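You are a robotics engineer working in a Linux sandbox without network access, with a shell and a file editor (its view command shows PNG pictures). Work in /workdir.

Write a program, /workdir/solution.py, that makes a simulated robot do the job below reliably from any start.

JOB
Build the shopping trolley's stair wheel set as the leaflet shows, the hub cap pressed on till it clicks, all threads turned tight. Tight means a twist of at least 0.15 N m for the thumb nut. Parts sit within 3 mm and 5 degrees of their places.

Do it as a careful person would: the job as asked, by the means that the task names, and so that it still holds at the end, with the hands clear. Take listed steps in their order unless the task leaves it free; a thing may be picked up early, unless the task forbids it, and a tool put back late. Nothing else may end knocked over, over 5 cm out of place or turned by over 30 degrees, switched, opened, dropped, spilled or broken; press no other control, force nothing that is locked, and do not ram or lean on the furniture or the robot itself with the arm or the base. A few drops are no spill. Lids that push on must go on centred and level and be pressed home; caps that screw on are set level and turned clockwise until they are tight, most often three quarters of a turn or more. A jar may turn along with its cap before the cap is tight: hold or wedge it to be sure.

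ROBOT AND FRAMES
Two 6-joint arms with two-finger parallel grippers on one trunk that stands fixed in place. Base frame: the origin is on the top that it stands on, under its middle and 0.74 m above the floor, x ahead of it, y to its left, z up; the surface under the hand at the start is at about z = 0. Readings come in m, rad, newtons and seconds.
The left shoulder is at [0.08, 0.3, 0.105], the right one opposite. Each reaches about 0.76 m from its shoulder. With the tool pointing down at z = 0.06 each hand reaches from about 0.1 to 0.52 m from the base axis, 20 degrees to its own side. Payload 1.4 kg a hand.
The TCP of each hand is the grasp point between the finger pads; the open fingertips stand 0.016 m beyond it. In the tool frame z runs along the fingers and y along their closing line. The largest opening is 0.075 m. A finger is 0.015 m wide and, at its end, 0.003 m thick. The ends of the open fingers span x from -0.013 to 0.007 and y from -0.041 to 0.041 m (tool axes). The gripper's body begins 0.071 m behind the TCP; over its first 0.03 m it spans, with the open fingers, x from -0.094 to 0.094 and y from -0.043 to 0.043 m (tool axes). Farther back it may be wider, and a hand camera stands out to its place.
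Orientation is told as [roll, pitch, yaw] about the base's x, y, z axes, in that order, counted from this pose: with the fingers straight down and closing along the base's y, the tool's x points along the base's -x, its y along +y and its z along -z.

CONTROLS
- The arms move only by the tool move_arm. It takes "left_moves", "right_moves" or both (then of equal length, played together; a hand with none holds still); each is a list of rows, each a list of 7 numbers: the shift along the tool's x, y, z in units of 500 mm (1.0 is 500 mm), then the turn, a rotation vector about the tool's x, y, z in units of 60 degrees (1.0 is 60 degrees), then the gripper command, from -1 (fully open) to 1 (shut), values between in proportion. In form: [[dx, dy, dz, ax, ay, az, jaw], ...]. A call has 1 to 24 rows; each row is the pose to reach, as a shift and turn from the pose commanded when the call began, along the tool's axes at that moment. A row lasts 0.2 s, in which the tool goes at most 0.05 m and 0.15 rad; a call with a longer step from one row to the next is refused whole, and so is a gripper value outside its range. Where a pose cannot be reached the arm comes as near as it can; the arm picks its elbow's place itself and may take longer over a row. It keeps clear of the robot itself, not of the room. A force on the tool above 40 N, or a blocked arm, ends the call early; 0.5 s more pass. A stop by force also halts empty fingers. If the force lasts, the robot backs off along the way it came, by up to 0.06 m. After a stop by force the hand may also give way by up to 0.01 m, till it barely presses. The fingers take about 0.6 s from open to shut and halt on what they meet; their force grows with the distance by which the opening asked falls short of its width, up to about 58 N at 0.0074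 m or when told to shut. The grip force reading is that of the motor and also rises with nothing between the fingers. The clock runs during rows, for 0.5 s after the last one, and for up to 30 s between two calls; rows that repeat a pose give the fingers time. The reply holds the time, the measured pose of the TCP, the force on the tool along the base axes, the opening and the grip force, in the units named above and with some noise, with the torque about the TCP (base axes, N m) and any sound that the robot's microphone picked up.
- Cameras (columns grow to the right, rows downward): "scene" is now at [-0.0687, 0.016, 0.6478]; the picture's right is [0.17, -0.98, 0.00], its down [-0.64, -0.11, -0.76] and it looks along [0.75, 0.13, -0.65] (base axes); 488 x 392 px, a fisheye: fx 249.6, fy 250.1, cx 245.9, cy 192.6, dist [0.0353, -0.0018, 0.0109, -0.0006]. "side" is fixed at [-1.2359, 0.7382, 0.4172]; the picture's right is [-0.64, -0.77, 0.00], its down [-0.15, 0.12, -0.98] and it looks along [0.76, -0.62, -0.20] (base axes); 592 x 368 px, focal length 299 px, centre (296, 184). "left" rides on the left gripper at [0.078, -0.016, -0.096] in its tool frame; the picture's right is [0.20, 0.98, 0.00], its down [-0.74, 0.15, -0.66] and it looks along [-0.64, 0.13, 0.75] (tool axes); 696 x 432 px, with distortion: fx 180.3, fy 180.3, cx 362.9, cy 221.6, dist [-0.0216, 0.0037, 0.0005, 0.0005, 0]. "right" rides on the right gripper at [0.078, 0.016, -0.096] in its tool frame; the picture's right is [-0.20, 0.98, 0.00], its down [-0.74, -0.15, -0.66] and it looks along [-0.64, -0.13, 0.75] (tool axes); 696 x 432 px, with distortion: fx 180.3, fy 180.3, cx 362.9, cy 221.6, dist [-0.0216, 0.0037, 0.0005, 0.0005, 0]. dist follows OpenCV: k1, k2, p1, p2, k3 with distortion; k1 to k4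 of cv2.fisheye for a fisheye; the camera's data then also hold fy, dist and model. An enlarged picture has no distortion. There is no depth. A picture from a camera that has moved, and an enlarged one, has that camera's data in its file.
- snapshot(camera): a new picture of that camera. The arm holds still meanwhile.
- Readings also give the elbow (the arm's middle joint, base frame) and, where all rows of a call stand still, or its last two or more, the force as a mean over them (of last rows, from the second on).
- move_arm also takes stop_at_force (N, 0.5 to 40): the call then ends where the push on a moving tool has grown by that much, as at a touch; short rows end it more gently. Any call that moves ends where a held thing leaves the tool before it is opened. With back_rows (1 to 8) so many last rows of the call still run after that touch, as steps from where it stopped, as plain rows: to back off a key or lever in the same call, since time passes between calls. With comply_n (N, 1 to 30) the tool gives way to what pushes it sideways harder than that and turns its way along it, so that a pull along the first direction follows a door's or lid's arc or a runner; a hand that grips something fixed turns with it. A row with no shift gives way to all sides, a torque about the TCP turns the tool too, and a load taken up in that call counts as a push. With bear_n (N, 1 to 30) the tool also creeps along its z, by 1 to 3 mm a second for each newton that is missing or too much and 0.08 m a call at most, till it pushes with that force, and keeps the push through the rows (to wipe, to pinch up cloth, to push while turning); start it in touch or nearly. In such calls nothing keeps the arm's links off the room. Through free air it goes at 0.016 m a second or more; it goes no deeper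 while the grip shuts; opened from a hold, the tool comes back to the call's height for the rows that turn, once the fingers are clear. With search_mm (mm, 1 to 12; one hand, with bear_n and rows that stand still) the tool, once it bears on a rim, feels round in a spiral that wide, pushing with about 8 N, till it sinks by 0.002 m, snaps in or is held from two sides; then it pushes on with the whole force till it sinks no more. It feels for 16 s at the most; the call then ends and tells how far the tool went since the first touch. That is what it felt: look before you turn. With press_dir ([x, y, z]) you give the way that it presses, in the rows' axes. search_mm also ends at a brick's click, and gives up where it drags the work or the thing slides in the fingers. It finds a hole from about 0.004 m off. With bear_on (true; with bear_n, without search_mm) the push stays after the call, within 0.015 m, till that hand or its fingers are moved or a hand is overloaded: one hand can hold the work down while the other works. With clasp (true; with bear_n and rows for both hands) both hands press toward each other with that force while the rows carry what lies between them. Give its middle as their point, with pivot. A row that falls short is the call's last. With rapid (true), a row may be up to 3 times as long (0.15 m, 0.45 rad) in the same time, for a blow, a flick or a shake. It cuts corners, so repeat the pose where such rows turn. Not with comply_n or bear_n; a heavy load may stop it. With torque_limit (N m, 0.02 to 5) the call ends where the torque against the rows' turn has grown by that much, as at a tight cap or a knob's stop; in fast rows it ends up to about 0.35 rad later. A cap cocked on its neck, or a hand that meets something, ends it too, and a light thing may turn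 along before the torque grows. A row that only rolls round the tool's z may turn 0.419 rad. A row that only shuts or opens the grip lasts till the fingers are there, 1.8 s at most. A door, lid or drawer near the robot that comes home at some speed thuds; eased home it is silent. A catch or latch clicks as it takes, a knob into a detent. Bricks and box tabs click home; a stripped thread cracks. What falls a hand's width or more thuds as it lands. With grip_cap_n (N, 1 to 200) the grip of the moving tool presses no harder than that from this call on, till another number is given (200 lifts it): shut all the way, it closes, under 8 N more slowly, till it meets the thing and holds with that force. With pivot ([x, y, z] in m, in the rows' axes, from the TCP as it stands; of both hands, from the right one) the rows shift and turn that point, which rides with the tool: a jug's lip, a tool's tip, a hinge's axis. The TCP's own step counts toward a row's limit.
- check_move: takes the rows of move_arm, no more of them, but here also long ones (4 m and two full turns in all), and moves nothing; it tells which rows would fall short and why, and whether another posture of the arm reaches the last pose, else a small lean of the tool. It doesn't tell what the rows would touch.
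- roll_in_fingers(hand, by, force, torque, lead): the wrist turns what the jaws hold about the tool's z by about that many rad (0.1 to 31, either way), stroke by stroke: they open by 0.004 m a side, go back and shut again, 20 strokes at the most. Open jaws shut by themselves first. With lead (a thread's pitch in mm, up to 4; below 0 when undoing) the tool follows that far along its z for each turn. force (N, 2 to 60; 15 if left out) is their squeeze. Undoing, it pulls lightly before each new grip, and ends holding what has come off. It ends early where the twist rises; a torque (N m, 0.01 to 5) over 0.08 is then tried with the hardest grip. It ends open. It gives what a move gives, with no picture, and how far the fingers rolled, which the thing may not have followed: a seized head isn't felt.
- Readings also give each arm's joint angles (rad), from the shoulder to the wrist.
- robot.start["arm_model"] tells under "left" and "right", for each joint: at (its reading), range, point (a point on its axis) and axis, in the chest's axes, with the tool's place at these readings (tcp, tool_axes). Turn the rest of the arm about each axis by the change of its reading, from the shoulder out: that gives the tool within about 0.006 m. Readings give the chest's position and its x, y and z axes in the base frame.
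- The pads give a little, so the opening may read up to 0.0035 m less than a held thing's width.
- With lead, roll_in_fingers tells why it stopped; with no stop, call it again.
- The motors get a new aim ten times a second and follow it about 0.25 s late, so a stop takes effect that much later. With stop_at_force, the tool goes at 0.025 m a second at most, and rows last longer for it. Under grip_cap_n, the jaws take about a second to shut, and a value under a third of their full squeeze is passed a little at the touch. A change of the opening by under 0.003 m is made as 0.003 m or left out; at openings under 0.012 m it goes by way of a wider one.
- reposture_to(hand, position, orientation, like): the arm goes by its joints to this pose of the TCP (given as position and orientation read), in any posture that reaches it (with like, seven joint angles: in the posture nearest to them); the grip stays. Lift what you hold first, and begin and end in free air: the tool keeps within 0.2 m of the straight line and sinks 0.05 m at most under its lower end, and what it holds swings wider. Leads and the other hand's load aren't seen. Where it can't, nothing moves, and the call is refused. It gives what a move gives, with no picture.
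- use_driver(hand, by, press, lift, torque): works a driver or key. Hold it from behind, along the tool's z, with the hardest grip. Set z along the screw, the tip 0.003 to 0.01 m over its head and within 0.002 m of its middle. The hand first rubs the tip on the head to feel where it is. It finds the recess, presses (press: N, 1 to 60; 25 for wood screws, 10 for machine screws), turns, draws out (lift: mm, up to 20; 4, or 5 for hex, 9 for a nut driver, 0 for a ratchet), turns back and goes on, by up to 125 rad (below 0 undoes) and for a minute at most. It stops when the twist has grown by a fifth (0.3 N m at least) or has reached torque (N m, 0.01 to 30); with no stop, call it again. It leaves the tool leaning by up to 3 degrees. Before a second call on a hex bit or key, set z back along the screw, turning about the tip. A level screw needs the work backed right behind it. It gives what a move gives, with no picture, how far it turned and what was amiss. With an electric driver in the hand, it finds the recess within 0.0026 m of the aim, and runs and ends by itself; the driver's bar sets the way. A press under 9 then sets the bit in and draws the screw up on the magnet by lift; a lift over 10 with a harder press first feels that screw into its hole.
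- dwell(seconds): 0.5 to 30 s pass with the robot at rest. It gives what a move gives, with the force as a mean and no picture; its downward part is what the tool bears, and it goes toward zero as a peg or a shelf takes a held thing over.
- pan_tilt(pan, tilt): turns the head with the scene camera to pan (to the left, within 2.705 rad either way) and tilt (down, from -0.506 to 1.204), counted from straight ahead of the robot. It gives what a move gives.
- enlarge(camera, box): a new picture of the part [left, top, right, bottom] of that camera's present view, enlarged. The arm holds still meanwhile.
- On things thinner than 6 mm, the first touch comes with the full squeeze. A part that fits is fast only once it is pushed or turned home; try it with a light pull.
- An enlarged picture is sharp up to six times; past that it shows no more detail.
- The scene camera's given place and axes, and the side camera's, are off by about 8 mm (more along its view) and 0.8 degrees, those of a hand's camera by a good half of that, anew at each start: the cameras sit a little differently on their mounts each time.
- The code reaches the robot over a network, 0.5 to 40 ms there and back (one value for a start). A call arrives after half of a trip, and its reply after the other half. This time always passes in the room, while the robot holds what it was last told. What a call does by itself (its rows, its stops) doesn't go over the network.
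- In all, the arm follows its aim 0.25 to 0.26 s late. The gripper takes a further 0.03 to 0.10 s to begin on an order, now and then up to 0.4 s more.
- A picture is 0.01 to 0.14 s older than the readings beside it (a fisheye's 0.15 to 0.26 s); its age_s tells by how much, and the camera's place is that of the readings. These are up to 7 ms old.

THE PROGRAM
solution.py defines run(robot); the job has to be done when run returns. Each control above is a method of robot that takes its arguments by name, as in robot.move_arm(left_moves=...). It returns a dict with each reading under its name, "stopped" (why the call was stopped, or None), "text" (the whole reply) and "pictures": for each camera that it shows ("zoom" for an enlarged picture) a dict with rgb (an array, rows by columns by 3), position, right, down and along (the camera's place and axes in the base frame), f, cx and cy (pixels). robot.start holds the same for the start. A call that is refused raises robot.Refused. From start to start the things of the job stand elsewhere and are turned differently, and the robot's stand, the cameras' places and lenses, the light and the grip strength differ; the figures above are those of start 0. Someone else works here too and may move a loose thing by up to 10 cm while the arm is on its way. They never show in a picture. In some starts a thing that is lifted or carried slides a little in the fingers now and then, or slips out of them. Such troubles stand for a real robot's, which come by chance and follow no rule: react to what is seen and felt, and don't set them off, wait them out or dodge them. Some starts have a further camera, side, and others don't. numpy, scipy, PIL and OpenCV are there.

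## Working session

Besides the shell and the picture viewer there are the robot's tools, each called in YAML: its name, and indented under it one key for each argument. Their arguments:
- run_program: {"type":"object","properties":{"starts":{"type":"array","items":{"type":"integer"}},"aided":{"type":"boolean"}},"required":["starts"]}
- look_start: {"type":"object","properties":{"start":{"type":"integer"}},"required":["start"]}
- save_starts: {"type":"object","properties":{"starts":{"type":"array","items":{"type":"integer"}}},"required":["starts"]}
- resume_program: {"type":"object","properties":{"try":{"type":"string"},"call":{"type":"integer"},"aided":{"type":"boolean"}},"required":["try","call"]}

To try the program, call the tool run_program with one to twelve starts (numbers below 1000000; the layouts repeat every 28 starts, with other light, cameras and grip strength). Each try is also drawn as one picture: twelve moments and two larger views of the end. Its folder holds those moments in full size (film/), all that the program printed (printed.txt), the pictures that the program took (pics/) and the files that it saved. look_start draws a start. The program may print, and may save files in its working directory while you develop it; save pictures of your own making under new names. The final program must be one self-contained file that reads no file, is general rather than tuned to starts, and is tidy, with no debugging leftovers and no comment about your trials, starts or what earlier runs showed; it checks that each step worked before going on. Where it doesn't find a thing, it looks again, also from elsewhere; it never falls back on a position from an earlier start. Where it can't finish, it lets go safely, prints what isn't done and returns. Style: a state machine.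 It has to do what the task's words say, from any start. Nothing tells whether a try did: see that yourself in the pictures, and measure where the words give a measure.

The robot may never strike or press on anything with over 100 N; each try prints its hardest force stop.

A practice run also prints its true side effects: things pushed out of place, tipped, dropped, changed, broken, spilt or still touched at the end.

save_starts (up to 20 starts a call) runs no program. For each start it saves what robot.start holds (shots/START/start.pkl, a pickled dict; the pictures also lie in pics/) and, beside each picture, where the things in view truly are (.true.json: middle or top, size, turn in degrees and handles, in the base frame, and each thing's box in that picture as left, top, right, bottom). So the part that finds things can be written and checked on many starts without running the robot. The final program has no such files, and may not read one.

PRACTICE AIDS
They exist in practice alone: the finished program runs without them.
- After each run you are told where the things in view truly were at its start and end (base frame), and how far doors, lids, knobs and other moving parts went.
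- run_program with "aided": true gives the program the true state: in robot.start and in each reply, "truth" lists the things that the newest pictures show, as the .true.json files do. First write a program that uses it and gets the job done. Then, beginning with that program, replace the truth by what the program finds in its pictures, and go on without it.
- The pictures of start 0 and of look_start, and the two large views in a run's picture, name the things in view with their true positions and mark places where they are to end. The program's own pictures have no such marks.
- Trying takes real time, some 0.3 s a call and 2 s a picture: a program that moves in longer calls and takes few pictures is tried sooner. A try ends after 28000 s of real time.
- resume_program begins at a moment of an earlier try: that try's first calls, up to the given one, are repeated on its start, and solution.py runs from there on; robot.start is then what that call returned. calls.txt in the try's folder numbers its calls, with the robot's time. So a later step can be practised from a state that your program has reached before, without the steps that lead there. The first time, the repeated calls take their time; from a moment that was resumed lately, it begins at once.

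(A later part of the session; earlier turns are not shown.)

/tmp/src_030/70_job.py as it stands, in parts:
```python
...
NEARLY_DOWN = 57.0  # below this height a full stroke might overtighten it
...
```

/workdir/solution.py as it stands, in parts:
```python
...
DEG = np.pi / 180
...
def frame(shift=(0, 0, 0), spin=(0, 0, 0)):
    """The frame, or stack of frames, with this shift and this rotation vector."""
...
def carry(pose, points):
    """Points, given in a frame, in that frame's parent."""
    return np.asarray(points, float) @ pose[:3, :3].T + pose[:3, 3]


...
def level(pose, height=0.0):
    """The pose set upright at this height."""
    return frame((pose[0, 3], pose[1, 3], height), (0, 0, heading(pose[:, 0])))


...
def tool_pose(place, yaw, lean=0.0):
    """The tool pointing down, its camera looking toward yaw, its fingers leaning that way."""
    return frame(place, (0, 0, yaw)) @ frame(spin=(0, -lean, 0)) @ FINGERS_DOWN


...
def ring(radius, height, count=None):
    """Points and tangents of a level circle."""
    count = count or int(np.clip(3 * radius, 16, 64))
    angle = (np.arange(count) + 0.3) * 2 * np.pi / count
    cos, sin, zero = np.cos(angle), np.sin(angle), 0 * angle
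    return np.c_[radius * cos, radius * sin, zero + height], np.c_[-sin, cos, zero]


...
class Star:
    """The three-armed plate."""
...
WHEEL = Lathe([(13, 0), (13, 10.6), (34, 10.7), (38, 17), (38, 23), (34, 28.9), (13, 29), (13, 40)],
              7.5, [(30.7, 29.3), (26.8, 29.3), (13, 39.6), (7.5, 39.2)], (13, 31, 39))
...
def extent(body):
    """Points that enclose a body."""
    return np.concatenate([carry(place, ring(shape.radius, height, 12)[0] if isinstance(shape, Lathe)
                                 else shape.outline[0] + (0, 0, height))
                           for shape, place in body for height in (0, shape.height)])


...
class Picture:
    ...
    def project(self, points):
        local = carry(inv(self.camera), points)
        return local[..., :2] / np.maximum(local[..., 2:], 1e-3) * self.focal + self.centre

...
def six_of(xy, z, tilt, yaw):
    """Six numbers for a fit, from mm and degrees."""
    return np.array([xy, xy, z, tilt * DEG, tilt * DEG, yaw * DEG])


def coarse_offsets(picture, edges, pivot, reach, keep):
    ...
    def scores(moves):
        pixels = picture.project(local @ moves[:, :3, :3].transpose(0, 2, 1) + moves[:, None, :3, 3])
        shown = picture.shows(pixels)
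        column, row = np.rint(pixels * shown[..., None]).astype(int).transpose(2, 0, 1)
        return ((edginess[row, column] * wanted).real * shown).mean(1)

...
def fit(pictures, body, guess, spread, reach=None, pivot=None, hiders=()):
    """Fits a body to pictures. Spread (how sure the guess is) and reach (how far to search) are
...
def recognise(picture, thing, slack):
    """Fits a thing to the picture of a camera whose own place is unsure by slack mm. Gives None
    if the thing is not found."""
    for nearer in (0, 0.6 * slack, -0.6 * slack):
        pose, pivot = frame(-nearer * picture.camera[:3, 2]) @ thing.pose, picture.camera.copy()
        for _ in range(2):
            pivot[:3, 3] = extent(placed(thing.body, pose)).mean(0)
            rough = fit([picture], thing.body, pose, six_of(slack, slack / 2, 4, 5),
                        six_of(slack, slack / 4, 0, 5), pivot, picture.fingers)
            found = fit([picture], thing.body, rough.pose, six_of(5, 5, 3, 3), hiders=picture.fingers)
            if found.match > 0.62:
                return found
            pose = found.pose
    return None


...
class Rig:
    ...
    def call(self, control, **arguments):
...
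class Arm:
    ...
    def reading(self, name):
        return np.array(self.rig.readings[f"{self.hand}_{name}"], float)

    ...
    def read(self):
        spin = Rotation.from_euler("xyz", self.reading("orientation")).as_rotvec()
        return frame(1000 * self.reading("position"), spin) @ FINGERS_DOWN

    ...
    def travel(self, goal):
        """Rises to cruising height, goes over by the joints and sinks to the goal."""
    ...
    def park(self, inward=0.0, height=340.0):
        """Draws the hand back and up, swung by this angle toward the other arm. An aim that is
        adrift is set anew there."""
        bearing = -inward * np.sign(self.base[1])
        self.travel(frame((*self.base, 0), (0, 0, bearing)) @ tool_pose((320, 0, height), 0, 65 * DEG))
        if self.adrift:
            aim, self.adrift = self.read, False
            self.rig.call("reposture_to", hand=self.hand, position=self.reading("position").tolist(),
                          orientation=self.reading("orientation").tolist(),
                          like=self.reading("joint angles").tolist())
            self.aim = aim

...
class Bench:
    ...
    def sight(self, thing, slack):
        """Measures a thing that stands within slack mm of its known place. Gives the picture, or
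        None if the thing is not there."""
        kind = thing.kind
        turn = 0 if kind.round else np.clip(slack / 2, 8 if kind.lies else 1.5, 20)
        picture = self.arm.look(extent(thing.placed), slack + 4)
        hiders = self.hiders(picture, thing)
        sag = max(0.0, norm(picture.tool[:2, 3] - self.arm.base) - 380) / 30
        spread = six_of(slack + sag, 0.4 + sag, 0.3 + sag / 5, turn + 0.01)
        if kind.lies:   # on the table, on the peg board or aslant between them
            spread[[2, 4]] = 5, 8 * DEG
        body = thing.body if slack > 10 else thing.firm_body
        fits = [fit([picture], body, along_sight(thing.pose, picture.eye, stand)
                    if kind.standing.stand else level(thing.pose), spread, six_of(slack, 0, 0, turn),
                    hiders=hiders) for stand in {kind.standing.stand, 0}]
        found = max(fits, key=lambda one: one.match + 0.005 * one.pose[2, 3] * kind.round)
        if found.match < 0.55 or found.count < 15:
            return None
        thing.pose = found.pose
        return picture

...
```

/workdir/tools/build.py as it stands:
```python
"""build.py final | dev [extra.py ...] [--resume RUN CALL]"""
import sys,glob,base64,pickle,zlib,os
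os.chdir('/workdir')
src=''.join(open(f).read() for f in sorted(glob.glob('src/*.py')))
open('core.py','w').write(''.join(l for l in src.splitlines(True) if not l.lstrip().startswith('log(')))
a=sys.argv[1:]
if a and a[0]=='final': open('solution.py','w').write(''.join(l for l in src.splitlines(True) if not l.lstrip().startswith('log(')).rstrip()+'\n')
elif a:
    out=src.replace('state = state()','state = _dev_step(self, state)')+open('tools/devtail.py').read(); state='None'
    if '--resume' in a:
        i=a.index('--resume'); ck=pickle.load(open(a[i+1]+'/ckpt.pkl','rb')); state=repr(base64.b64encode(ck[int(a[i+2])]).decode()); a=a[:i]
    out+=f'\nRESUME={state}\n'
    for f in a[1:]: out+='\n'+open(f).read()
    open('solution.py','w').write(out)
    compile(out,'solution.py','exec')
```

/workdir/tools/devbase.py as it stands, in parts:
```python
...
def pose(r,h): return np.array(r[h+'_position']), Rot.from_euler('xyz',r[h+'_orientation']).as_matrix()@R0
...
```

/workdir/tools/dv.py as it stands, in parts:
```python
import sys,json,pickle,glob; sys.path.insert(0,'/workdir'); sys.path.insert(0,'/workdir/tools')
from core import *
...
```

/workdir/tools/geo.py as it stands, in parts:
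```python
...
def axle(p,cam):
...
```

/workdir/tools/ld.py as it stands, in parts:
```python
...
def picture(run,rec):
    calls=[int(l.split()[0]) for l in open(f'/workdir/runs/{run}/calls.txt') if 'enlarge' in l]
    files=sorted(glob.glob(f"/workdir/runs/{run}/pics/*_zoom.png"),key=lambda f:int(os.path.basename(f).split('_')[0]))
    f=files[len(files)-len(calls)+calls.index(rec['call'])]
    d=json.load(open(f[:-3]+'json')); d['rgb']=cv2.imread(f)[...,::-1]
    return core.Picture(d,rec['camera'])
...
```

```bash
cd /workdir && sed -n 1180,1560p solution.py
```

```text
        if found.match > 0.5:
            part.pose = inv(axle.pose) @ found.pose
        return found.match > 0.5

    def sight_held(self):
        """Measures how the part lies in the fingers, where it may have slid and tilted."""
        arm, kind = self.arm, self.part.kind
        if not arm.grips(kind):
            raise Trouble(f"the {kind.name} is not in the fingers")
        picture = arm.look(extent(placed(kind.body, arm.tool @ self.held)), 10)
        spread = np.r_[3, 0.5, 3, DEG * np.array([0.7, 5, 0.01 if kind.round else 2])]
        for reach in ([5, 0, 7, 0, 0, 0], [9, 2, 12, 0, 12 * DEG, 0]):
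            found = fit([picture], kind.body, picture.tool @ self.held, spread, reach,
                        picture.tool @ frame((0, 0, 10)), self.hiders(picture, self.part))
            if found.match > 0.6:
                break
        if found.match < 0.5:
            raise Trouble(f"the {kind.name} does not lie in the fingers as it should")
        held = inv(picture.tool) @ found.pose
        slid = norm(held[:3, 3] - self.held[:3, 3]) > 1
        self.held = held if slid else between(self.held, held, 0.6)

    def add_sighting(self, arm, thing, slack, leeway):
        """Improves an arm's calibration by one view of a thing. Tells whether it saw the thing."""
        picture = arm.look(extent(thing.placed), slack + 10)
        found = recognise(picture, thing, slack)
        if found:
            arm.sightings.append(Sighting(arm.joints, picture.read, thing,
                                          inv(picture.camera) @ found.pose, found.doubt))
            arm.calibrate_joints(leeway)
        return bool(found)

    def foot(self):
        """How far the held part's foot is off its seat's axis, and its height."""
        lack = inv(self.on_axis(0) @ self.held) @ self.arm.tool @ self.held
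        turn = 0 if self.part.kind.round else abs(heading(lack[:, 0])) * Star.arm
        return norm(lack[:2, 3]) + 0.5 * turn, lack[2, 3]

    # -- planning

    def has_room(self, pose, width, rise, margin=3.0, depth=6.0):
        """Whether the hand, opened for this width, can sink to a pose from rise mm above it, and
        be aimed deeper by depth."""
        arm = self.arm
        hand = carry(pose, Fingers(width + 18).hull())
        if (hand[:, 2].min() < 1.5 or inside(self.obstacles(self.part), hand, margin).any()
                or not arm.reaches(pose) or not arm.reaches(raised(pose, rise))):
            return False
        inward = frame(np.r_[8 * (arm.base - pose[:2, 3]) / norm(arm.base - pose[:2, 3]), -depth])
        return arm.accepts([arm.aloft(pose), raised(pose, rise), pose, inward @ pose])

    def clear_of_helper(self, pose):
        other = KDTree(carry(self.helper.tool, Fingers(0).hull()))
        return other.query(carry(pose, Fingers(40).hull()))[0].min() > 10

    def way_out(self):
        """The shift that draws the part out from under the wheels of the set."""
        outline, shift = extent(self.part.placed)[:, :2], np.zeros(2)
        hubs = [(self.axle.pose @ wheel.pose)[:2, 3] for wheel in self.axle.carried
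                if wheel.kind is TROLLEY_WHEEL]
        for hub in 3 * hubs:
            away = self.part.pose[:2, 3] + shift - hub
            lack = WHEEL.radius + 5 - norm(outline + shift - hub, axis=1).min()
            shift += max(lack, 0) * away / norm(away)
        return shift

    def seat_pose(self, held, yaw, height):
        """The tool's pose that holds the part upright over its seat, its foot at this height."""
        kind = self.part.kind
        mouth = self.axle.pose @ raised(self.seat, kind.entry - self.seat[2, 3])
        upright = level(mouth, mouth[2, 3] + height - kind.entry)
        lack = yaw - heading(-(upright @ inv(held))[:, 0])
        if not kind.round:
            lack = THIRD * np.round(lack / THIRD)
        return frame(self.aside) @ upright @ frame(spin=(0, 0, lack)) @ inv(held)

    def on_axis(self, height):
        return self.seat_pose(self.held, self.yaw, height)

    def plan_seating(self, held):
        """The hand's yaw for putting on a part that it holds so; None if there is none."""
        kind, height = self.part.kind, self.seat[2, 3]
        turns = TURNS if kind.round else (0, 1.0, -1.0)
        for (margin, depth), turn in product([(2, 35), (2, 6), (-1.5, 6)], turns):
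            yaw = self.arm.bearing(self.axle.pose @ self.seat) + turn
            if self.has_room(self.seat_pose(held, yaw, height), kind.width,
                             kind.entry + 8 - height, margin, depth):
                return yaw
        return None

    def grips_with_room(self):
        """The ways to take the part, the best first: arguments for grip_pose."""
        part, bearing = self.part, self.arm.bearing(self.part.pose)
        if part.kind.lies:
            ahead = np.pi * (np.cos(heading(part.pose[:, 0]) - bearing) < 0)
            ways = [(1.0, STEEP_GRIP)] * part.laid + [
                (margin, (ahead + flip, lean * DEG, along)) for margin, lean, along, flip
                in product((1, -2), (0, 15, -15, 28, -28, 40), (0, 12, -12), (0, np.pi))]
        else:
            ways = [(3.0, (bearing + turn, lean)) for lean, turn in product(LEANS, TURNS)]
        for margin, grip in ways:
            pose = grip_pose(part, *grip)
            if self.has_room(pose, part.kind.width, 35, margin) and (
                    part.kind is not OUTER_PLATE
                    or self.plan_seating(inv(pose) @ part.pose) is not None):
                yield grip

    def plan_clearing(self, kind, held):
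        """A place well in the open for setting down a part that is held so, and the tool's pose
        there. A tube that is laid down has to leave room for the steep grip."""
        arm, hull, options = self.arm, Fingers(kind.width + 18).hull()[::5], []
        clearance = CELL * distance_transform_edt(np.pad(self.bare, 1))
        grip = clear_above(frame(spin=(0, 0, -heading(-inv(held)[:, 0]))) @ inv(held), 0)
        grips = [grip] + [grip_pose(Thing(kind, HOME), *STEEP_GRIP)] * kind.lies
        points = np.concatenate([carry(one, hull) for one in grips] + [extent(kind.body)])
        for out, bearing, turn in product(range(200, 370, 30), np.linspace(-1.5, 1.5, 25),
                                          (-1.7, -1.4, 1.4, 1.7) if kind.lies else TURNS):
            place = frame((*arm.base, 0), (0, 0, bearing)) @ frame((out, 0, 0), (0, 0, turn))
            low = carry(inv(self.head_error) @ place, points[points[:, 2] < 80])
            cell = np.rint((low - TABLE[0, 0])[:, :2] / CELL).astype(int) + 1
            room = clearance[tuple(cell.clip(0, np.array(clearance.shape) - 1).T)]
            options.append((-room.clip(0, 40).mean() - room.min().clip(0, 40), place))
        for _, place in sorted(options, key=lambda option: option[0]):
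            if (all(self.has_room(place @ one, kind.width, 45, 8.0, 0.0) for one in grips)
                    and not inside(self.obstacles(self.part), place[None, :3, 3], kind.radius + 5)):
                return place, place @ grip
        raise Trouble(f"there is no room to set the {kind.name} down")

    def plan_stroke(self):
        """The yaws at which the longest clockwise stroke round the seat's pin starts and ends."""
        bearing, runs = self.arm.bearing(self.axle.pose @ self.seat), [[]]
        for yaw in bearing + np.linspace(1.55, -1.55, 11):
            pose = self.seat_pose(self.held, yaw, self.seat[2, 3] - 2)
            if (self.arm.reaches(raised(pose, 20)) and self.clear_of_helper(pose)
                    and self.arm.accepts([raised(pose, 20), pose])):
                runs[-1].append(yaw)
            else:
                runs.append([])
        longest = max(runs, key=len)
        if len(longest) < 3:
            raise Trouble("there is no room to turn the nut")
        return longest[0], longest[-1]

    def plan_place(self, nuts):
        """The pose nearest to its own at which the axle plate's pins are all in easy reach. If
        nuts are given, one of them is to point at the helper: that one is given with the pose."""
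        hub, radius = self.axle.pose[:2, 3], Star.arm + (WHEEL.radius if self.axle.carried else Star.tip)
        shifts = np.arange(-80, 81, 8.0)
        x, y, turn = np.array(list(product(shifts, shifts, np.linspace(-2.4, 2.4, 49)))).T
        poses = frame(np.c_[x, y, 0 * x]) @ self.axle.pose @ frame(spin=np.outer(turn, (0, 0, 1)))
        hubs, pins = poses[:, :2, 3], (poses[:, None] @ np.array(AXLES))[..., :2, 3]
        reach = norm(pins - self.arm.base, axis=2)
        awkward = np.maximum(PIN_RANGE[0] - reach, 0) + np.maximum(reach - PIN_RANGE[1], 0)
        others = KDTree(extent(self.obstacles(self.axle))[:, :2])
        crowded = np.maximum(radius + 6 - others.query(hubs)[0],
                             WHEEL.radius + 6 - others.query(pins)[0].min(1)).clip(0)
        cost = norm(hubs - hub, axis=1) + 12 * np.abs(turn) + 20 * crowded
        plans = [] if nuts else [(cost + 4 * awkward.max(1), None)]
        for nut in nuts:
            pin = int(np.argmin([apart(nut.pose, axle) for axle in AXLES]))
            askew = np.abs(wrapped(heading((pins[:, pin] - hubs).T)
                                   - heading((self.helper.base - hubs).T)))
            plans.append((cost + 4 * np.delete(awkward, pin, 1).max(1)
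                          + 400 * np.maximum(askew - 0.08, 0), nut))
        cost, nut = min(plans, key=lambda plan: plan[0].min())
        return level(poses[cost.argmin()]), nut

    def pressing_pose(self, nut):
        """The pose in which the helper's shut fingers touch the top of a nut. They come in flat and
        on edge, to leave the other hand room."""
        top = self.axle.pose @ raised(nut.pose, NUT.height)
        leaning = tool_pose(top[:3, 3], self.helper.bearing(top), 52 * DEG)
        rolled = min((leaning @ frame(spin=(0, 0, roll)) for roll in (-np.pi / 2, np.pi / 2)),
                     key=lambda pose: pose[0, 0])
        return rolled @ frame((-1.5, 2.8 * np.sign(rolled[2, 1]), -Fingers.tip))


# ---------------------------------------------------------------------------------------------
# The job, as a state machine: each state gives the next one
# ---------------------------------------------------------------------------------------------

PITCH = 1.25        # of the pins' thread
THREAD_START = 63.3     # the height of a nut's foot as it stands on its pin
CAUGHT = 62.4       # a nut with its foot below this height has caught the thread
NEARLY_DOWN = 57.0  # below this height a full stroke might overtighten it
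TIGHT = 0.28        # N m on top of the running twist; 0.15 is asked
THREAD_STIFFNESS = 0.35     # N m per rad, once the nut is down
OUTLOOKS = 9        # how many ways there are to look for a missing part
PATIENCE = 6        # how many troubles in a row are borne
# Where a part is tried, one place after the other: along the camera's view, and across it.
TRIALS = [(0, 0), (0, 0), (-1.3, 0), (1.3, 0), (0, 1.2), (0, -1.2), (-2.6, 0), (2.6, 0)]


class Job(Bench):
    def __init__(self, robot):
        super().__init__(robot)
        self.todo = [(kind, seat) for kind in LEAFLET[1:] for seat in kind.seats]
        self.leads = []             # where parts seem to be
        self.outlook = 2            # the way to look next for a missing part
        self.arranged = False
        self.engaged = False        # whether the held part is already on its pin
        self.troubles = self.tries = self.regrips = self.righted = 0

    def run(self, state):
        for _ in range(2000):
            try:
                state = state()
            except Trouble as trouble:
                print(f"In '{state.__name__}': {trouble}.")
                self.troubles += 1
                state = (None if state in (self.give_up, self.finish) else
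                         self.recover if self.troubles <= PATIENCE else self.give_up)
            if state is None:
                break
        for kind, _ in self.todo:
            print(f"Not done: one {kind.name} is not put on.")
        for _ in self.slack_nuts():
            print("Not done: one thumb nut is not tight.")

    def slack_nuts(self):
        return [part for part in (self.axle.carried if self.axle else [])
                if part.kind is THUMB_NUT and not part.tight]

    # -- getting to know the table

    def survey(self):
        """Finds the plates with the head camera. The arm nearer to the axle plate is to work."""
        arms = self.arm, self.helper
        for arm in arms:
            arm.park()
        if self.troubles:
            arms[self.troubles % 2].park(0.9)
        self.leads = self.scan(LEAFLET)
        plates = [next((lead for lead in self.leads if lead.kind is kind), None)
                  for kind in (AXLE_PLATE, OUTER_PLATE)]
        if None in plates:
            raise Trouble("the plates are not to be seen")
        self.axle, self.loose = plates[0], plates[1:]
        self.arm, self.helper = sorted(arms, key=lambda arm: norm(arm.base - plates[0].pose[:2, 3]))
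        self.lift_helper()
        return self.calibrate

    def calibrate(self):
        """Views the two plates from several sides, to learn the errors of the arm's readings."""
        arm, axle, outer = self.arm, self.axle, self.loose[0]
        guesses = {axle: axle.pose, outer: outer.pose}
        arm.error, arm.sightings = Arm.ERROR_MEAN, []
        for thing, turn, lean, height, ahead in [
                (outer, 0, 10, 128, 0), (outer, 0.8, 10, 128, 0), (outer, -0.8, 10, 128, 0),
                (outer, 0, 30, 110, 50), (outer, 0, 0, 80, -30), (axle, 0, 0, 120, 20),
                (axle, 1.0, 0, 110, 20), (axle, -1.0, 0, 110, 20), (axle, 0, 25, 128, 50)]:
            pose = (frame((*thing.pose[:2, 3], height), (0, 0, arm.bearing(thing.pose) + turn))
                    @ tool_pose((ahead, 0, 0), 0, lean * DEG))
            pose = pose if arm.reaches(pose) else arm.aloft(pose)
            if arm.accepts([pose]):
                arm.travel(pose)
                arm.mounted = arm.mounted or arm.calibrate_mount()
                seen = sum(one.thing is thing for one in arm.sightings)
                self.add_sighting(arm, thing, (55, 25, 15)[min(seen, 2)], 100)
        seen = [one.thing for one in arm.sightings]
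        if not arm.mounted or len(seen) < 4 or len(set(seen)) < 2 or arm.misfit > 6:
            raise Trouble("the hand's camera did not see the plates well enough")
        self.head_error = frame(np.mean([thing.pose[:3, 3] - guess[:3, 3]
                                         for thing, guess in guesses.items()], axis=0))
        self.leads = [Thing(lead.kind, self.head_error @ lead.pose) for lead in self.leads
                      if lead.kind.round]
        arm.calibrated = True
        return self.choose

    def search(self):
        """Looks for missing parts: where one was lost, then with the head camera, then with the
        hand's camera all round the arm."""
        arm, outlook = self.arm, self.outlook
        self.outlook += 1
        arm.asked_opening = Arm.OPEN
        if outlook in (1, 2):
            arm.park(0.9 * (outlook - 1))
            leads = self.scan(self.missing())
        else:
            if outlook:
                bearing, out = np.linspace(-1.3, 1.2, OUTLOOKS - 3)[outlook - 3], 260
            else:
                bearing, out = arm.bearing(self.mishap), norm(self.mishap[:2, 3] - arm.base)
            sector = frame((*arm.base, 0), (0, 0, bearing)) @ frame((out, 0, 0))
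            arm.travel(arm.lookout(carry(sector, (30, 0, 0))))
            leads = detect([arm.look(carry(sector, [(near, -70, 0), (near + 130, 70, 0)]), 30)
                            for near in (-120, -10)], self.missing())
        if self.mishap is not None:
            leads = [lead for lead in leads if apart(lead.pose, self.mishap) < 300]
            leads.sort(key=lambda lead: apart(lead.pose, self.mishap) * lead.kind.lies)
        self.leads = leads
        return self.choose

    def verify(self):
        """Follows up the best lead with the hand's camera."""
        arm, lead, known = self.arm, self.leads.pop(0), self.loose + [self.axle]
        if lead.kind not in self.missing() or any(overlap(lead, thing) for thing in known):
            return self.choose
        self.leads = [other for other in self.leads if other.kind is not lead.kind
                      or apart(other.pose, lead.pose) > (10 if lead.kind.lies else 25)]
        lookout = arm.lookout(lead.pose[:3, 3])
        if arm.accepts([lookout]):
            arm.travel(lookout)
            if (self.sight(lead, 24) and self.sight(lead, 3)
                    and not any(overlap(lead, thing) for thing in known)):
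                self.loose.append(lead)
        return self.choose

    # -- deciding

    def choose(self):
        self.part, self.held, self.tries, self.regrips = None, None, 0, 0
        self.aside = np.zeros(3)
        if self.arm.adrift:
            self.arm.park()
        if self.missing() and (self.leads or self.outlook < OUTLOOKS) and not self.pressed:
            return self.verify if self.leads else self.search
        self.leads = []
        slack = self.slack_nuts()
        ready = [nut for nut in slack if not nut.caught or self.pressed not in (None, nut)]
        if ready:
            self.part = ready[0]
            self.seat = min(THUMB_NUT.seats, key=lambda seat: apart(seat, self.part.pose))
            return self.reach_nut
        if self.pressed:
            return self.unhold
        if not self.todo:
            return self.finish
        kind, self.seat = self.todo[0]
        if not self.arranged or (kind is HUB_CAP and slack):
            return self.arrange
        parts = [thing for thing in self.loose if thing.kind.standing is kind]
        if not parts:
            self.outlook = 1
            raise Trouble(f"no {kind.name} is to be found")
        self.part = min(parts, key=lambda thing: (not thing.laid, thing.kind.lies,
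                                                  norm(thing.pose[:2, 3] - self.arm.base)))
        return self.approach

    # -- putting a part on

    def approach(self):
        arm, part = self.arm, self.part
        grips = list(islice(self.grips_with_room(), 1 if part.laid else 1 + self.troubles))
        if not grips:
            self.arranged = part.kind not in (THUMB_NUT, HUB_CAP)
            raise Trouble(f"there is no room to take the {part.kind.name}")
        self.grip = grips[-1]     # after each trouble another one
        arm.asked_opening = part.kind.width + 18
        for gap, slack in ((20, 15), (5, 4)):
            above = raised(grip_pose(part, *self.grip), part.kind.height - part.kind.tips + gap)
            (arm.travel if gap > 10 else arm.move)(above)
            arm.settle(above, gap / 5)
            if not self.sight_twice(part, slack):
                self.loose.remove(part)
                raise Trouble(f"the {part.kind.name} is no longer where it was")
        return self.grasp

    def grasp(self):
        arm, part = self.arm, self.part
        pose = grip_pose(part, *self.grip)
        arm.move(pose, 8.0)
        arm.settle(pose, 0.6)
        arm.jaws(0, grip_cap_n=30 if part.kind is THUMB_NUT else 50)
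        if not arm.grips(part.kind):
            raise Trouble(f"the fingers missed the {part.kind.name}")
        if part.on_peg:
            self.pegs.append(level(part.pose))
        aside, self.held = self.way_out(), inv(arm.tool) @ part.pose
        self.held[1, 3] = 0     # the fingers centre what they take
        if aside.any():
            arm.move(frame((*aside, 2)) @ arm.tool, 6.0)
        arm.move(raised(arm.tool, 35), 6.0)
        self.sight_held()
        return self.bring

    def bring(self):
        kind = self.part.kind
        if kind.lies:
            return self.stand_up
        if kind is THUMB_NUT:
```

```bash
cd /workdir && sed -n 1560,2000p solution.py
```

```text
        if kind is THUMB_NUT:
            self.stroke = self.plan_stroke()
        yaw = self.stroke[0] if kind is THUMB_NUT else self.plan_seating(self.held)
        if yaw is None:
            raise Trouble(f"there is no room to put the {kind.name} on")
        self.yaw = yaw
        self.arm.travel(self.on_axis(max(kind.entry, PIN.height) + 12))
        self.sight_held()
        self.sight_axle(8)
        return self.align

    def stand_up(self):
        """Sets a fallen tube down in the open: upright if the grip is steep enough for that, else
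        lying so that it can be taken with such a grip."""
        part = self.part
        self.righted += 1
        if self.righted > 8:
            print(f"The {part.kind.name} does not stand up.")
            return self.give_up
        if self.grip is STEEP_GRIP:
            self.set_down(part.kind.standing, self.held @ part.kind.body[0][1])
        else:
            self.set_down(part.kind, self.held)
        part.laid = part.kind.lies
        return self.choose

    def set_down(self, kind, held):
        """Puts the part in the fingers on the table, as one of this kind that is held so."""
        arm, part = self.arm, self.part
        place, pose = self.plan_clearing(kind, held)
        arm.travel(raised(pose, 15))
        arm.settle(raised(pose, 5), 1.0)
        free = max(arm.push, 0)
        for height in (2, 0) if kind.lies else (2, 0, -2, -4):
            if arm.push < free + 3:
                arm.nudge(raised(pose, height))
        part.kind, part.pose = kind, place
        arm.jaws(kind.width + 18)
        self.held = None
        arm.rise(45)

    def align(self):
        """Brings the part's foot right over its seat, by the hand's camera."""
        arm, hover = self.arm, self.part.kind.entry + 3
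        self.aside = carry(frame(spin=(0, 0, self.yaw)), (*TRIALS[self.tries], 0))

        def stands_right(within):
            off, height = self.foot()
            return off < within and height < hover + 1.5 and tilt_of(arm.tool @ self.held) < 2 * DEG

        for attempt in range(25):
            if stands_right(0.7 + 0.03 * attempt):
                self.sight_held()
                if stands_right(0.9 + 0.03 * attempt):
                    return self.enter
            off, height = self.foot()
            arm.nudge(self.on_axis(max(hover, height - (15 if off < 3 else 0))), 0.8)
            self.sight_axle(2)
        raise Trouble("the part does not come over its seat")

    def sink(self, step):
        """Lowers the aim by a step, keeping the part on its axis."""
        self.arm.nudge(self.on_axis(self.foot()[1]), 0.6, step)

    def enter(self):
        """Lowers the part until it is on its pin or stands on it."""
        arm, kind = self.arm, self.part.kind
        free, self.rig.clicked = max(arm.push, 0), False
        for _ in range(10):
            if self.foot()[1] < kind.entry - 3 or arm.push > free + 6:
                break
            self.sink(2.5)
        if kind is THUMB_NUT:
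            return self.catch_thread if abs(self.foot()[1] - kind.entry) < 3 else self.back_off
        return self.push_home if self.foot()[1] < kind.entry - 3 else self.back_off

    def back_off(self):
        """Lifts a part that has missed its pin, to try it again."""
        arm, kind = self.arm, self.part.kind
        self.engaged, self.tries = False, self.tries + 1
        arm.relieve()
        arm.nudge(self.on_axis(max(self.foot()[1], kind.entry) + 4))
        self.sight_held()
        self.sight_axle(2)
        if self.tries >= len(TRIALS):
            raise Trouble(f"the {kind.name} does not go on")
        return self.bring if kind is THUMB_NUT else self.align

    def push_home(self):
        """Pushes the part down: lightly once it is about home, firmly where it sticks, and the cap
        until it clicks. It ends where the part gives way in the fingers."""
        arm, snaps, self.engaged = self.arm, self.part.kind is HUB_CAP, True
        for _ in range(30):
            off, height = self.foot()
            left = height - self.seat[2, 3]
            enough = 35 if snaps else 30 if left > 1.5 or self.regrips else 10
            if (snaps and self.rig.clicked) or arm.push > enough or left < -3.5 or off > 5:
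                break
            if snaps and left < 2.5 and arm.push > 3:
                arm.press(4)
            else:
                self.sink(8 if left > 8 and arm.push < 12 else 4)
        arm.relieve()
        return self.release

    def catch_thread(self):
        """Turns the nut once while pressing lightly, and checks that it has stayed on its pin."""
        self.engaged = True
        self.turn_to(self.stroke[1], self.foot()[1] - 4, 0.146)
        self.arm.relieve()
        self.sight_axle(6)
        self.sight_held()
        self.aside = np.zeros(3)
        off, height = self.foot()
        if off > 2.5 or abs(height - THREAD_START) > 2.5:
            return self.back_off
        self.part.turned = self.stroke[0] - self.stroke[1]
        return self.release

    def release(self):
        arm, part = self.arm, self.part
        part.pose = raised(self.seat, max(0.0, self.foot()[1] - self.seat[2, 3]))
        arm.jaws(part.kind.width + 12)
        self.held, self.engaged = None, False
        self.loose.remove(part)
        self.axle.carried.append(part)
        arm.rise(30)
        return self.inspect

    def inspect(self):
        """Checks that the part sits where it belongs."""
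        part = self.part
        if not self.sight_seated(part):
            self.axle.carried.remove(part)
            raise Trouble(f"the {part.kind.name} did not stay on")
        high = part.pose[2, 3] - self.seat[2, 3] + tilt_of(part.pose) * part.kind.radius
        if part.kind is not THUMB_NUT and (high > 2.3 or (part.kind is HUB_CAP
                                                          and not self.rig.clicked)):
            return self.regrip
        if part.kind is OUTER_PLATE:
            part.pose = self.seat
        self.todo.pop(0)
        self.troubles = 0
        return self.choose

    def regrip(self):
        """Takes a part that sits too high again, from straight above, to push it home."""
        arm, part = self.arm, self.part
        self.regrips += 1
        if self.regrips > 4:
            print(f"The {part.kind.name} does not go home.")
            return self.give_up
        standing = Thing(part.kind, self.axle.pose @ part.pose)
        pose = grip_pose(standing, heading(-arm.tool[:, 0]))
        arm.move(raised(pose, 30), 8.0)
        arm.move(pose, 8.0)
        arm.settle(pose, 0.6)
        arm.jaws(0, grip_cap_n=58)
        self.axle.carried.remove(part)
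        self.loose.append(part)
        self.held, self.aside = inv(arm.tool) @ standing.pose, np.zeros(3)
        return self.push_home

    # -- turning the nuts

    def turn_to(self, yaw, height, pace=0.29):
        """Turns the hand about the seat's axis."""
        arm = self.arm
        yaws = np.linspace(self.yaw, yaw, 1 + int(np.ceil(abs(yaw - self.yaw) / pace)))
        reads = [arm.read_for(self.seat_pose(self.held, one, height))[0] for one in yaws]
        self.yaw = yaw
        arm.play(arm.paced([arm.aim, reads[0]], 6.0) + reads[1:] + 2 * reads[-1:], rapid=True)
        self.check_helper(20)

    def check_helper(self, within):
        if self.pressed and norm(self.helper.tool[:3, 3] - self.post[:3, 3]) > within:
            raise Trouble("the helper's fingers are not on their nut")

    def take_nut(self, force):
        """Goes back round the nut with open fingers and grips it. Gives the nut's height."""
        height = np.clip(self.part.pose[2, 3], self.seat[2, 3], THREAD_START)
        self.turn_to(self.stroke[0], height)
        self.arm.settle(self.on_axis(height), 1.0, 2)
        self.arm.jaws(0, grip_cap_n=force)
        if not self.arm.grips(THUMB_NUT):
            raise Trouble("the nut is not in the fingers")
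        return height

    def leave_nut(self):
        self.arm.jaws(THUMB_NUT.width + 14)
        if not self.sight_seated(self.part):
            self.arm.rise(30)
            self.check_nut()

    def check_nut(self):
        if not self.sight_seated(self.part):
            self.axle.carried.remove(self.part)
            self.todo.insert(0, (THUMB_NUT, self.seat))
            raise Trouble("a nut has come off")

    def reach_nut(self):
        arm, height = self.arm, self.part.pose[2, 3]
        self.held = inv(grip_pose(Thing(THUMB_NUT, HOME), 0))
        self.stroke, self.running = self.plan_stroke(), []
        self.yaw, arm.asked_opening = self.stroke[0], THUMB_NUT.width + 14
        over = self.on_axis(height + 25)
        (arm.move if apart(arm.tool, over) < 15 else arm.travel)(over)
        self.check_nut()
        arm.settle(self.on_axis(height + 15), 1.0)
        return self.wind

    def wind(self):
        """One stroke down the thread, while the nut is well above the plate. A set that is not
        held gets only as many strokes as make the nut catch."""
        nut, angle = self.part, self.stroke[0] - self.stroke[1]
        nut.caught = nut.caught or (nut.turned > 2.5 * np.pi and nut.pose[2, 3] < CAUGHT)
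        if nut.caught and not self.pressed:
            self.arm.rise(30)
            return self.choose
        reckoned = THREAD_START - PITCH * nut.turned / (2 * np.pi)
        if nut.caught and np.clip(reckoned, nut.pose[2, 3] - 1.5, nut.pose[2, 3] + 1.5) < NEARLY_DOWN:
            return self.tighten
        if len(self.running) * angle > (50 if nut.caught else 20):
            raise Trouble("the nut does not run down its thread")
        height = self.take_nut(30 if nut.caught else 15)
        self.turn_to(self.stroke[1], height - (1.5 if nut.caught else 5))
        nut.turned += angle
        self.running.append(self.arm.twist)
        self.leave_nut()
        return self.tighten if nut.caught and self.running[-1] > 0.17 else self.wind

    def tighten(self):
        """Turns the nut on with a hard grip, in steps that get shorter as the twist grows."""
        arm, nut = self.arm, self.part
        running, grown = np.clip(np.median(self.running or [0.06]), 0.02, 0.1), 0.0
        for _ in range(8):
            height = self.take_nut(50)
            for _ in range(25):
                step = np.clip(0.6 * (TIGHT - grown) / THREAD_STIFFNESS, 0.12, 0.5)
                if nut.tight or self.yaw - step < self.stroke[1] - 0.05:
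                    break
                self.turn_to(self.yaw - step, height - 1)
                if arm.twist - running > TIGHT:
                    self.rig.call("dwell", seconds=0.5)
                    nut.tight = arm.twist - running > TIGHT - 0.03
                grown = max(grown, arm.twist - running)
            self.leave_nut()
            if nut.tight:
                self.troubles = 0
                arm.rise(30)
                return self.choose
        raise Trouble("the nut does not get tight")

    # -- placing and holding the set

    def arrange(self):
        """Slides the axle plate, by its middle, to where both hands can work on it."""
        arm, axle, slack = self.arm, self.axle, self.slack_nuts()
        nuts = [part for part in axle.carried
                if part.kind is THUMB_NUT and slack and self.todo[0][0] is HUB_CAP]
        arm.travel(arm.lookout(axle.pose[:3, 3]))
        self.sight_axle(8)
        goal, self.to_press = self.plan_place([nut for nut in nuts if nut.tight] or nuts)
        turn = heading((inv(axle.pose) @ goal)[:, 0])
        self.arranged = self.troubles > 1   # a slide that fails is tried twice more
        if apart(goal, axle.pose) > 10 or abs(turn) > 0.12:
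            self.slide(goal, turn)
        self.arranged = True
        return self.hold if nuts else self.choose

    def slide(self, goal, turn):
        arm, axle = self.arm, self.axle
        kind, height = (OUTER_PLATE, OUTER_PLATE.seats[0][2, 3]) if axle.carried else (axle.kind, 0)

        def grip(pose, yaw):
            return grip_pose(Thing(kind, level(pose, height + 1)), yaw)

        for yaw in arm.bearing(axle.pose) - turn / 2 + np.array(TURNS):
            ends = [grip(axle.pose, yaw), grip(goal, yaw + turn)]
            if (all(arm.reaches(raised(end, 30)) for end in ends) and arm.accepts(ends)
                    and (axle.carried or self.has_room(ends[0], kind.width, 40))):
                break
        else:
            raise Trouble("there is no room to take the axle plate")
        arm.asked_opening = kind.width + 18
        arm.travel(raised(grip(axle.pose, yaw), 75 - height - kind.tips))
        self.sight_axle(4)
        arm.move(raised(grip(axle.pose, yaw), 14), 8.0)
        arm.settle(raised(grip(axle.pose, yaw), 14), 1.0)
        if not self.sight_twice(axle, 4):
            raise Trouble("the axle plate is no longer where it was")
        arm.move(grip(axle.pose, yaw), 8.0)
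        arm.settle(grip(axle.pose, yaw), 0.8)
        arm.jaws(0, grip_cap_n=30)
        if not arm.grips(kind):
            raise Trouble("the fingers missed the axle plate's middle")
        held = inv(arm.tool) @ axle.pose
        try:
            arm.move(goal @ inv(held), 8.0)
        finally:
            axle.pose = level(arm.tool @ held)
        arm.jaws(kind.width + 12)
        arm.rise(75 - height - kind.tips)
        self.sight_axle(10)

    def hold(self):
        """The helper finds the nut that points at it, and presses on it."""
        arm, helper, nut = self.arm, self.helper, self.to_press
        away = self.axle.pose[:2, 3] - helper.base
        arm.travel(arm.lookout(self.axle.pose[:2, 3] + 110 * away / norm(away)))
        pose, seen = self.pressing_pose(nut), 0
        standing, helper.sightings = Thing(AXLE_PLATE, self.axle.pose, self.axle.carried), []
        helper.travel(helper.lookout(self.axle.pose[:3, 3]))
        helper.mounted = helper.mounted or helper.calibrate_mount()
        if not helper.mounted:
            raise Trouble("the helper does not see its fingers")
        seen += self.add_sighting(helper, standing, 50, 0.01)
        helper.jaws(0, grip_cap_n=20)
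        for back, height in ((80, 40), (0, 70), (0, 35), (0, 14)):
            (helper.travel if back else helper.move)(raised(pose @ frame((0, 0, -back)), height))
            seen += self.add_sighting(helper, standing, (50, 30, 15, 10, 10)[seen], 0.01)
            if seen < 2 and not back:
                raise Trouble("the helper does not see the set")
        helper.settle(raised(pose, 6), 1.5)
        self.pressed, self.post = nut, pose
        helper.nudge(raised(pose, -3))
        for force in (3, 4):
            helper.press(force)
            self.check_helper(12)
        return self.choose

    def unhold(self):
        self.lift_helper()
        return self.choose

    def lift_helper(self):
        helper = self.helper
        if self.pressed:
            helper.relieve()
            self.pressed = None
            helper.rise(40)
        helper.asked_opening = Arm.OPEN
        helper.park(height=430)

    # -- troubles, and the end

    def recover(self):
        """Gets the hands clear, and goes on from what is then the case."""
        arm, part, self.tries = self.arm, self.part, 0
        if not arm.calibrated:
            return self.survey
        arm.relieve()
        if self.in_hand and arm.grips(part.kind):
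            if self.engaged:
                return self.release
            arm.move(arm.aloft(arm.tool), 8.0)
            return self.bring
        if self.in_hand:
            self.loose.remove(part)
        if part:
            self.outlook, self.mishap = 0, arm.tool
        arm.jaws(min(arm.opening + 14, Arm.OPEN))
        self.held, self.engaged = None, False
        arm.move(arm.aloft(arm.tool), 10.0)
        self.lift_helper()
        if part in self.axle.carried and self.todo[0][1] is self.seat:
            return self.inspect
        return self.choose

    def give_up(self):
        """Sets down what is in the hand."""
        arm = self.arm
        arm.relieve()
        if self.in_hand and not self.engaged:
            self.set_down(self.part.kind, self.held)
        arm.jaws(min(arm.opening + 14, Arm.OPEN))
        return self.finish

    def finish(self):
        self.lift_helper()
        self.arm.park()


def run(robot):
    job = Job(robot)
    job.run(job.survey)
```

```bash
cd /workdir && cat tools/sub.py && cat > /tmp/wrap.py <<'EOF'
import sys; sys.path.insert(0,'/workdir/tools')
import glob
def rep(a,b):
    n=0
    for f in sorted(glob.glob('/workdir/src/*.py')):
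        s=open(f).read()
        if a in s:
            assert s.count(a)==1,(f,a)
            open(f,'w').write(s.replace(a,b)); n+=1
    assert n==1,(n,a)
rep('''    return np.concatenate([carry(place, ring(shape.radius, height, 12)[0] if isinstance(shape, Lathe)
                                 else shape.outline[0] + (0, 0, height))
                           for shape, place in body for height in (0, shape.height)])''',
'''    return np.concatenate([
        carry(place, ring(shape.radius, height, 12)[0] if isinstance(shape, Lathe)
              else shape.outline[0] + (0, 0, height))
        for shape, place in body for height in (0, shape.height)])''')
rep('''        pixels = picture.project(local @ moves[:, :3, :3].transpose(0, 2, 1) + moves[:, None, :3, 3])
''','''        turned = local @ moves[:, :3, :3].transpose(0, 2, 1)
        pixels = picture.project(turned + moves[:, None, :3, 3])
''')
rep('''            found = fit([picture], thing.body, rough.pose, six_of(5, 5, 3, 3), hiders=picture.fingers)
''','''            found = fit([picture], thing.body, rough.pose, six_of(5, 5, 3, 3),
                        hiders=picture.fingers)
''')
rep('''        self.travel(frame((*self.base, 0), (0, 0, bearing)) @ tool_pose((320, 0, height), 0, 65 * DEG))
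''','''        self.travel(frame((*self.base, 0), (0, 0, bearing))
                    @ tool_pose((320, 0, height), 0, 65 * DEG))
''')
rep('''            self.rig.call("reposture_to", hand=self.hand, position=self.reading("position").tolist(),
''','''            self.rig.call("reposture_to", hand=self.hand,
                          position=self.reading("position").tolist(),
''')
rep('''                    if kind.standing.stand else level(thing.pose), spread, six_of(slack, 0, 0, turn),
                    hiders=hiders) for stand in {kind.standing.stand, 0}]
''','''                    if kind.standing.stand else level(thing.pose), spread,
                    six_of(slack, 0, 0, turn), hiders=hiders)
                for stand in {kind.standing.stand, 0}]
''')
rep('''        hub, radius = self.axle.pose[:2, 3], Star.arm + (WHEEL.radius if self.axle.carried else Star.tip)
''','''        hub = self.axle.pose[:2, 3]
        radius = Star.arm + (WHEEL.radius if self.axle.carried else Star.tip)
''')
rep('''        if nut.caught and np.clip(reckoned, nut.pose[2, 3] - 1.5, nut.pose[2, 3] + 1.5) < NEARLY_DOWN:
''','''        reckoned = np.clip(reckoned, nut.pose[2, 3] - 1.5, nut.pose[2, 3] + 1.5)
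        if nut.caught and reckoned < NEARLY_DOWN:
''')
EOF
python3 /tmp/wrap.py && grep -n -B3 -A3 "reckoned" src/70_job.py && python3 tools/build.py final && python3 tools/lint.py solution.py && python3 -c "import ast;ast.parse(open('solution.py').read())" && grep -n "open(\|log(\|truth\|pickle\|import " solution.py; cp -r src /tmp/src_031
```

```text
def sub(f,a,b,n=1):
    f='/workdir/'+f if not f.startswith('/') else f
    s=open(f).read(); assert s.count(a)>=1,('missing',f,a); assert n==0 or s.count(a)==n,('count',s.count(a),a); open(f,'w').write(s.replace(a,b))
def cut(f,a,b,new):
    "replace from a up to (not including) b"
    f='/workdir/'+f; s=open(f).read(); i=s.index(a); j=s.index(b,i+1); open(f,'w').write(s[:i]+new+s[j:])
426-        if nut.caught and not self.pressed:
427-            self.arm.rise(30)
428-            return self.choose
429:        reckoned = THREAD_START - PITCH * nut.turned / (2 * np.pi)
430:        reckoned = np.clip(reckoned, nut.pose[2, 3] - 1.5, nut.pose[2, 3] + 1.5)
431:        if nut.caught and reckoned < NEARLY_DOWN:
432-            return self.tighten
433-        if len(self.running) * angle > (50 if nut.caught else 20):
434-            raise Trouble("the nut does not run down its thread")
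--
437-        nut.turned += angle
438-        self.running.append(self.arm.twist)
439-        self.leave_nut()
440:        log("NUT %.1f %.1f" % (reckoned - PITCH * angle / 2 / np.pi, nut.pose[2, 3]))
441-        return self.tighten if nut.caught and self.running[-1] > 0.17 else self.wind
442-
443-    def tighten(self):
unused []
undefined []
attr set never read ['__doc__']
local unused edges {'eye'}
long []
12:from collections import namedtuple
13:from dataclasses import dataclass, field
14:from itertools import islice, product
16:import cv2
17:import numpy as np
18:from numpy.linalg import inv, norm
19:from scipy.ndimage import distance_transform_edt, gaussian_filter1d, maximum_filter, median_filter
20:from scipy.optimize import least_squares
21:from scipy.spatial import KDTree
22:from scipy.spatial.transform import Rotation
439:        shade = np.log(cv2.GaussianBlur(self.rgb, (0, 0), max(0.5, blur / 3)) + 25)
603:    shade = np.log(cv2.GaussianBlur(picture.rgb, (0, 0), 1.0) + 6)
```

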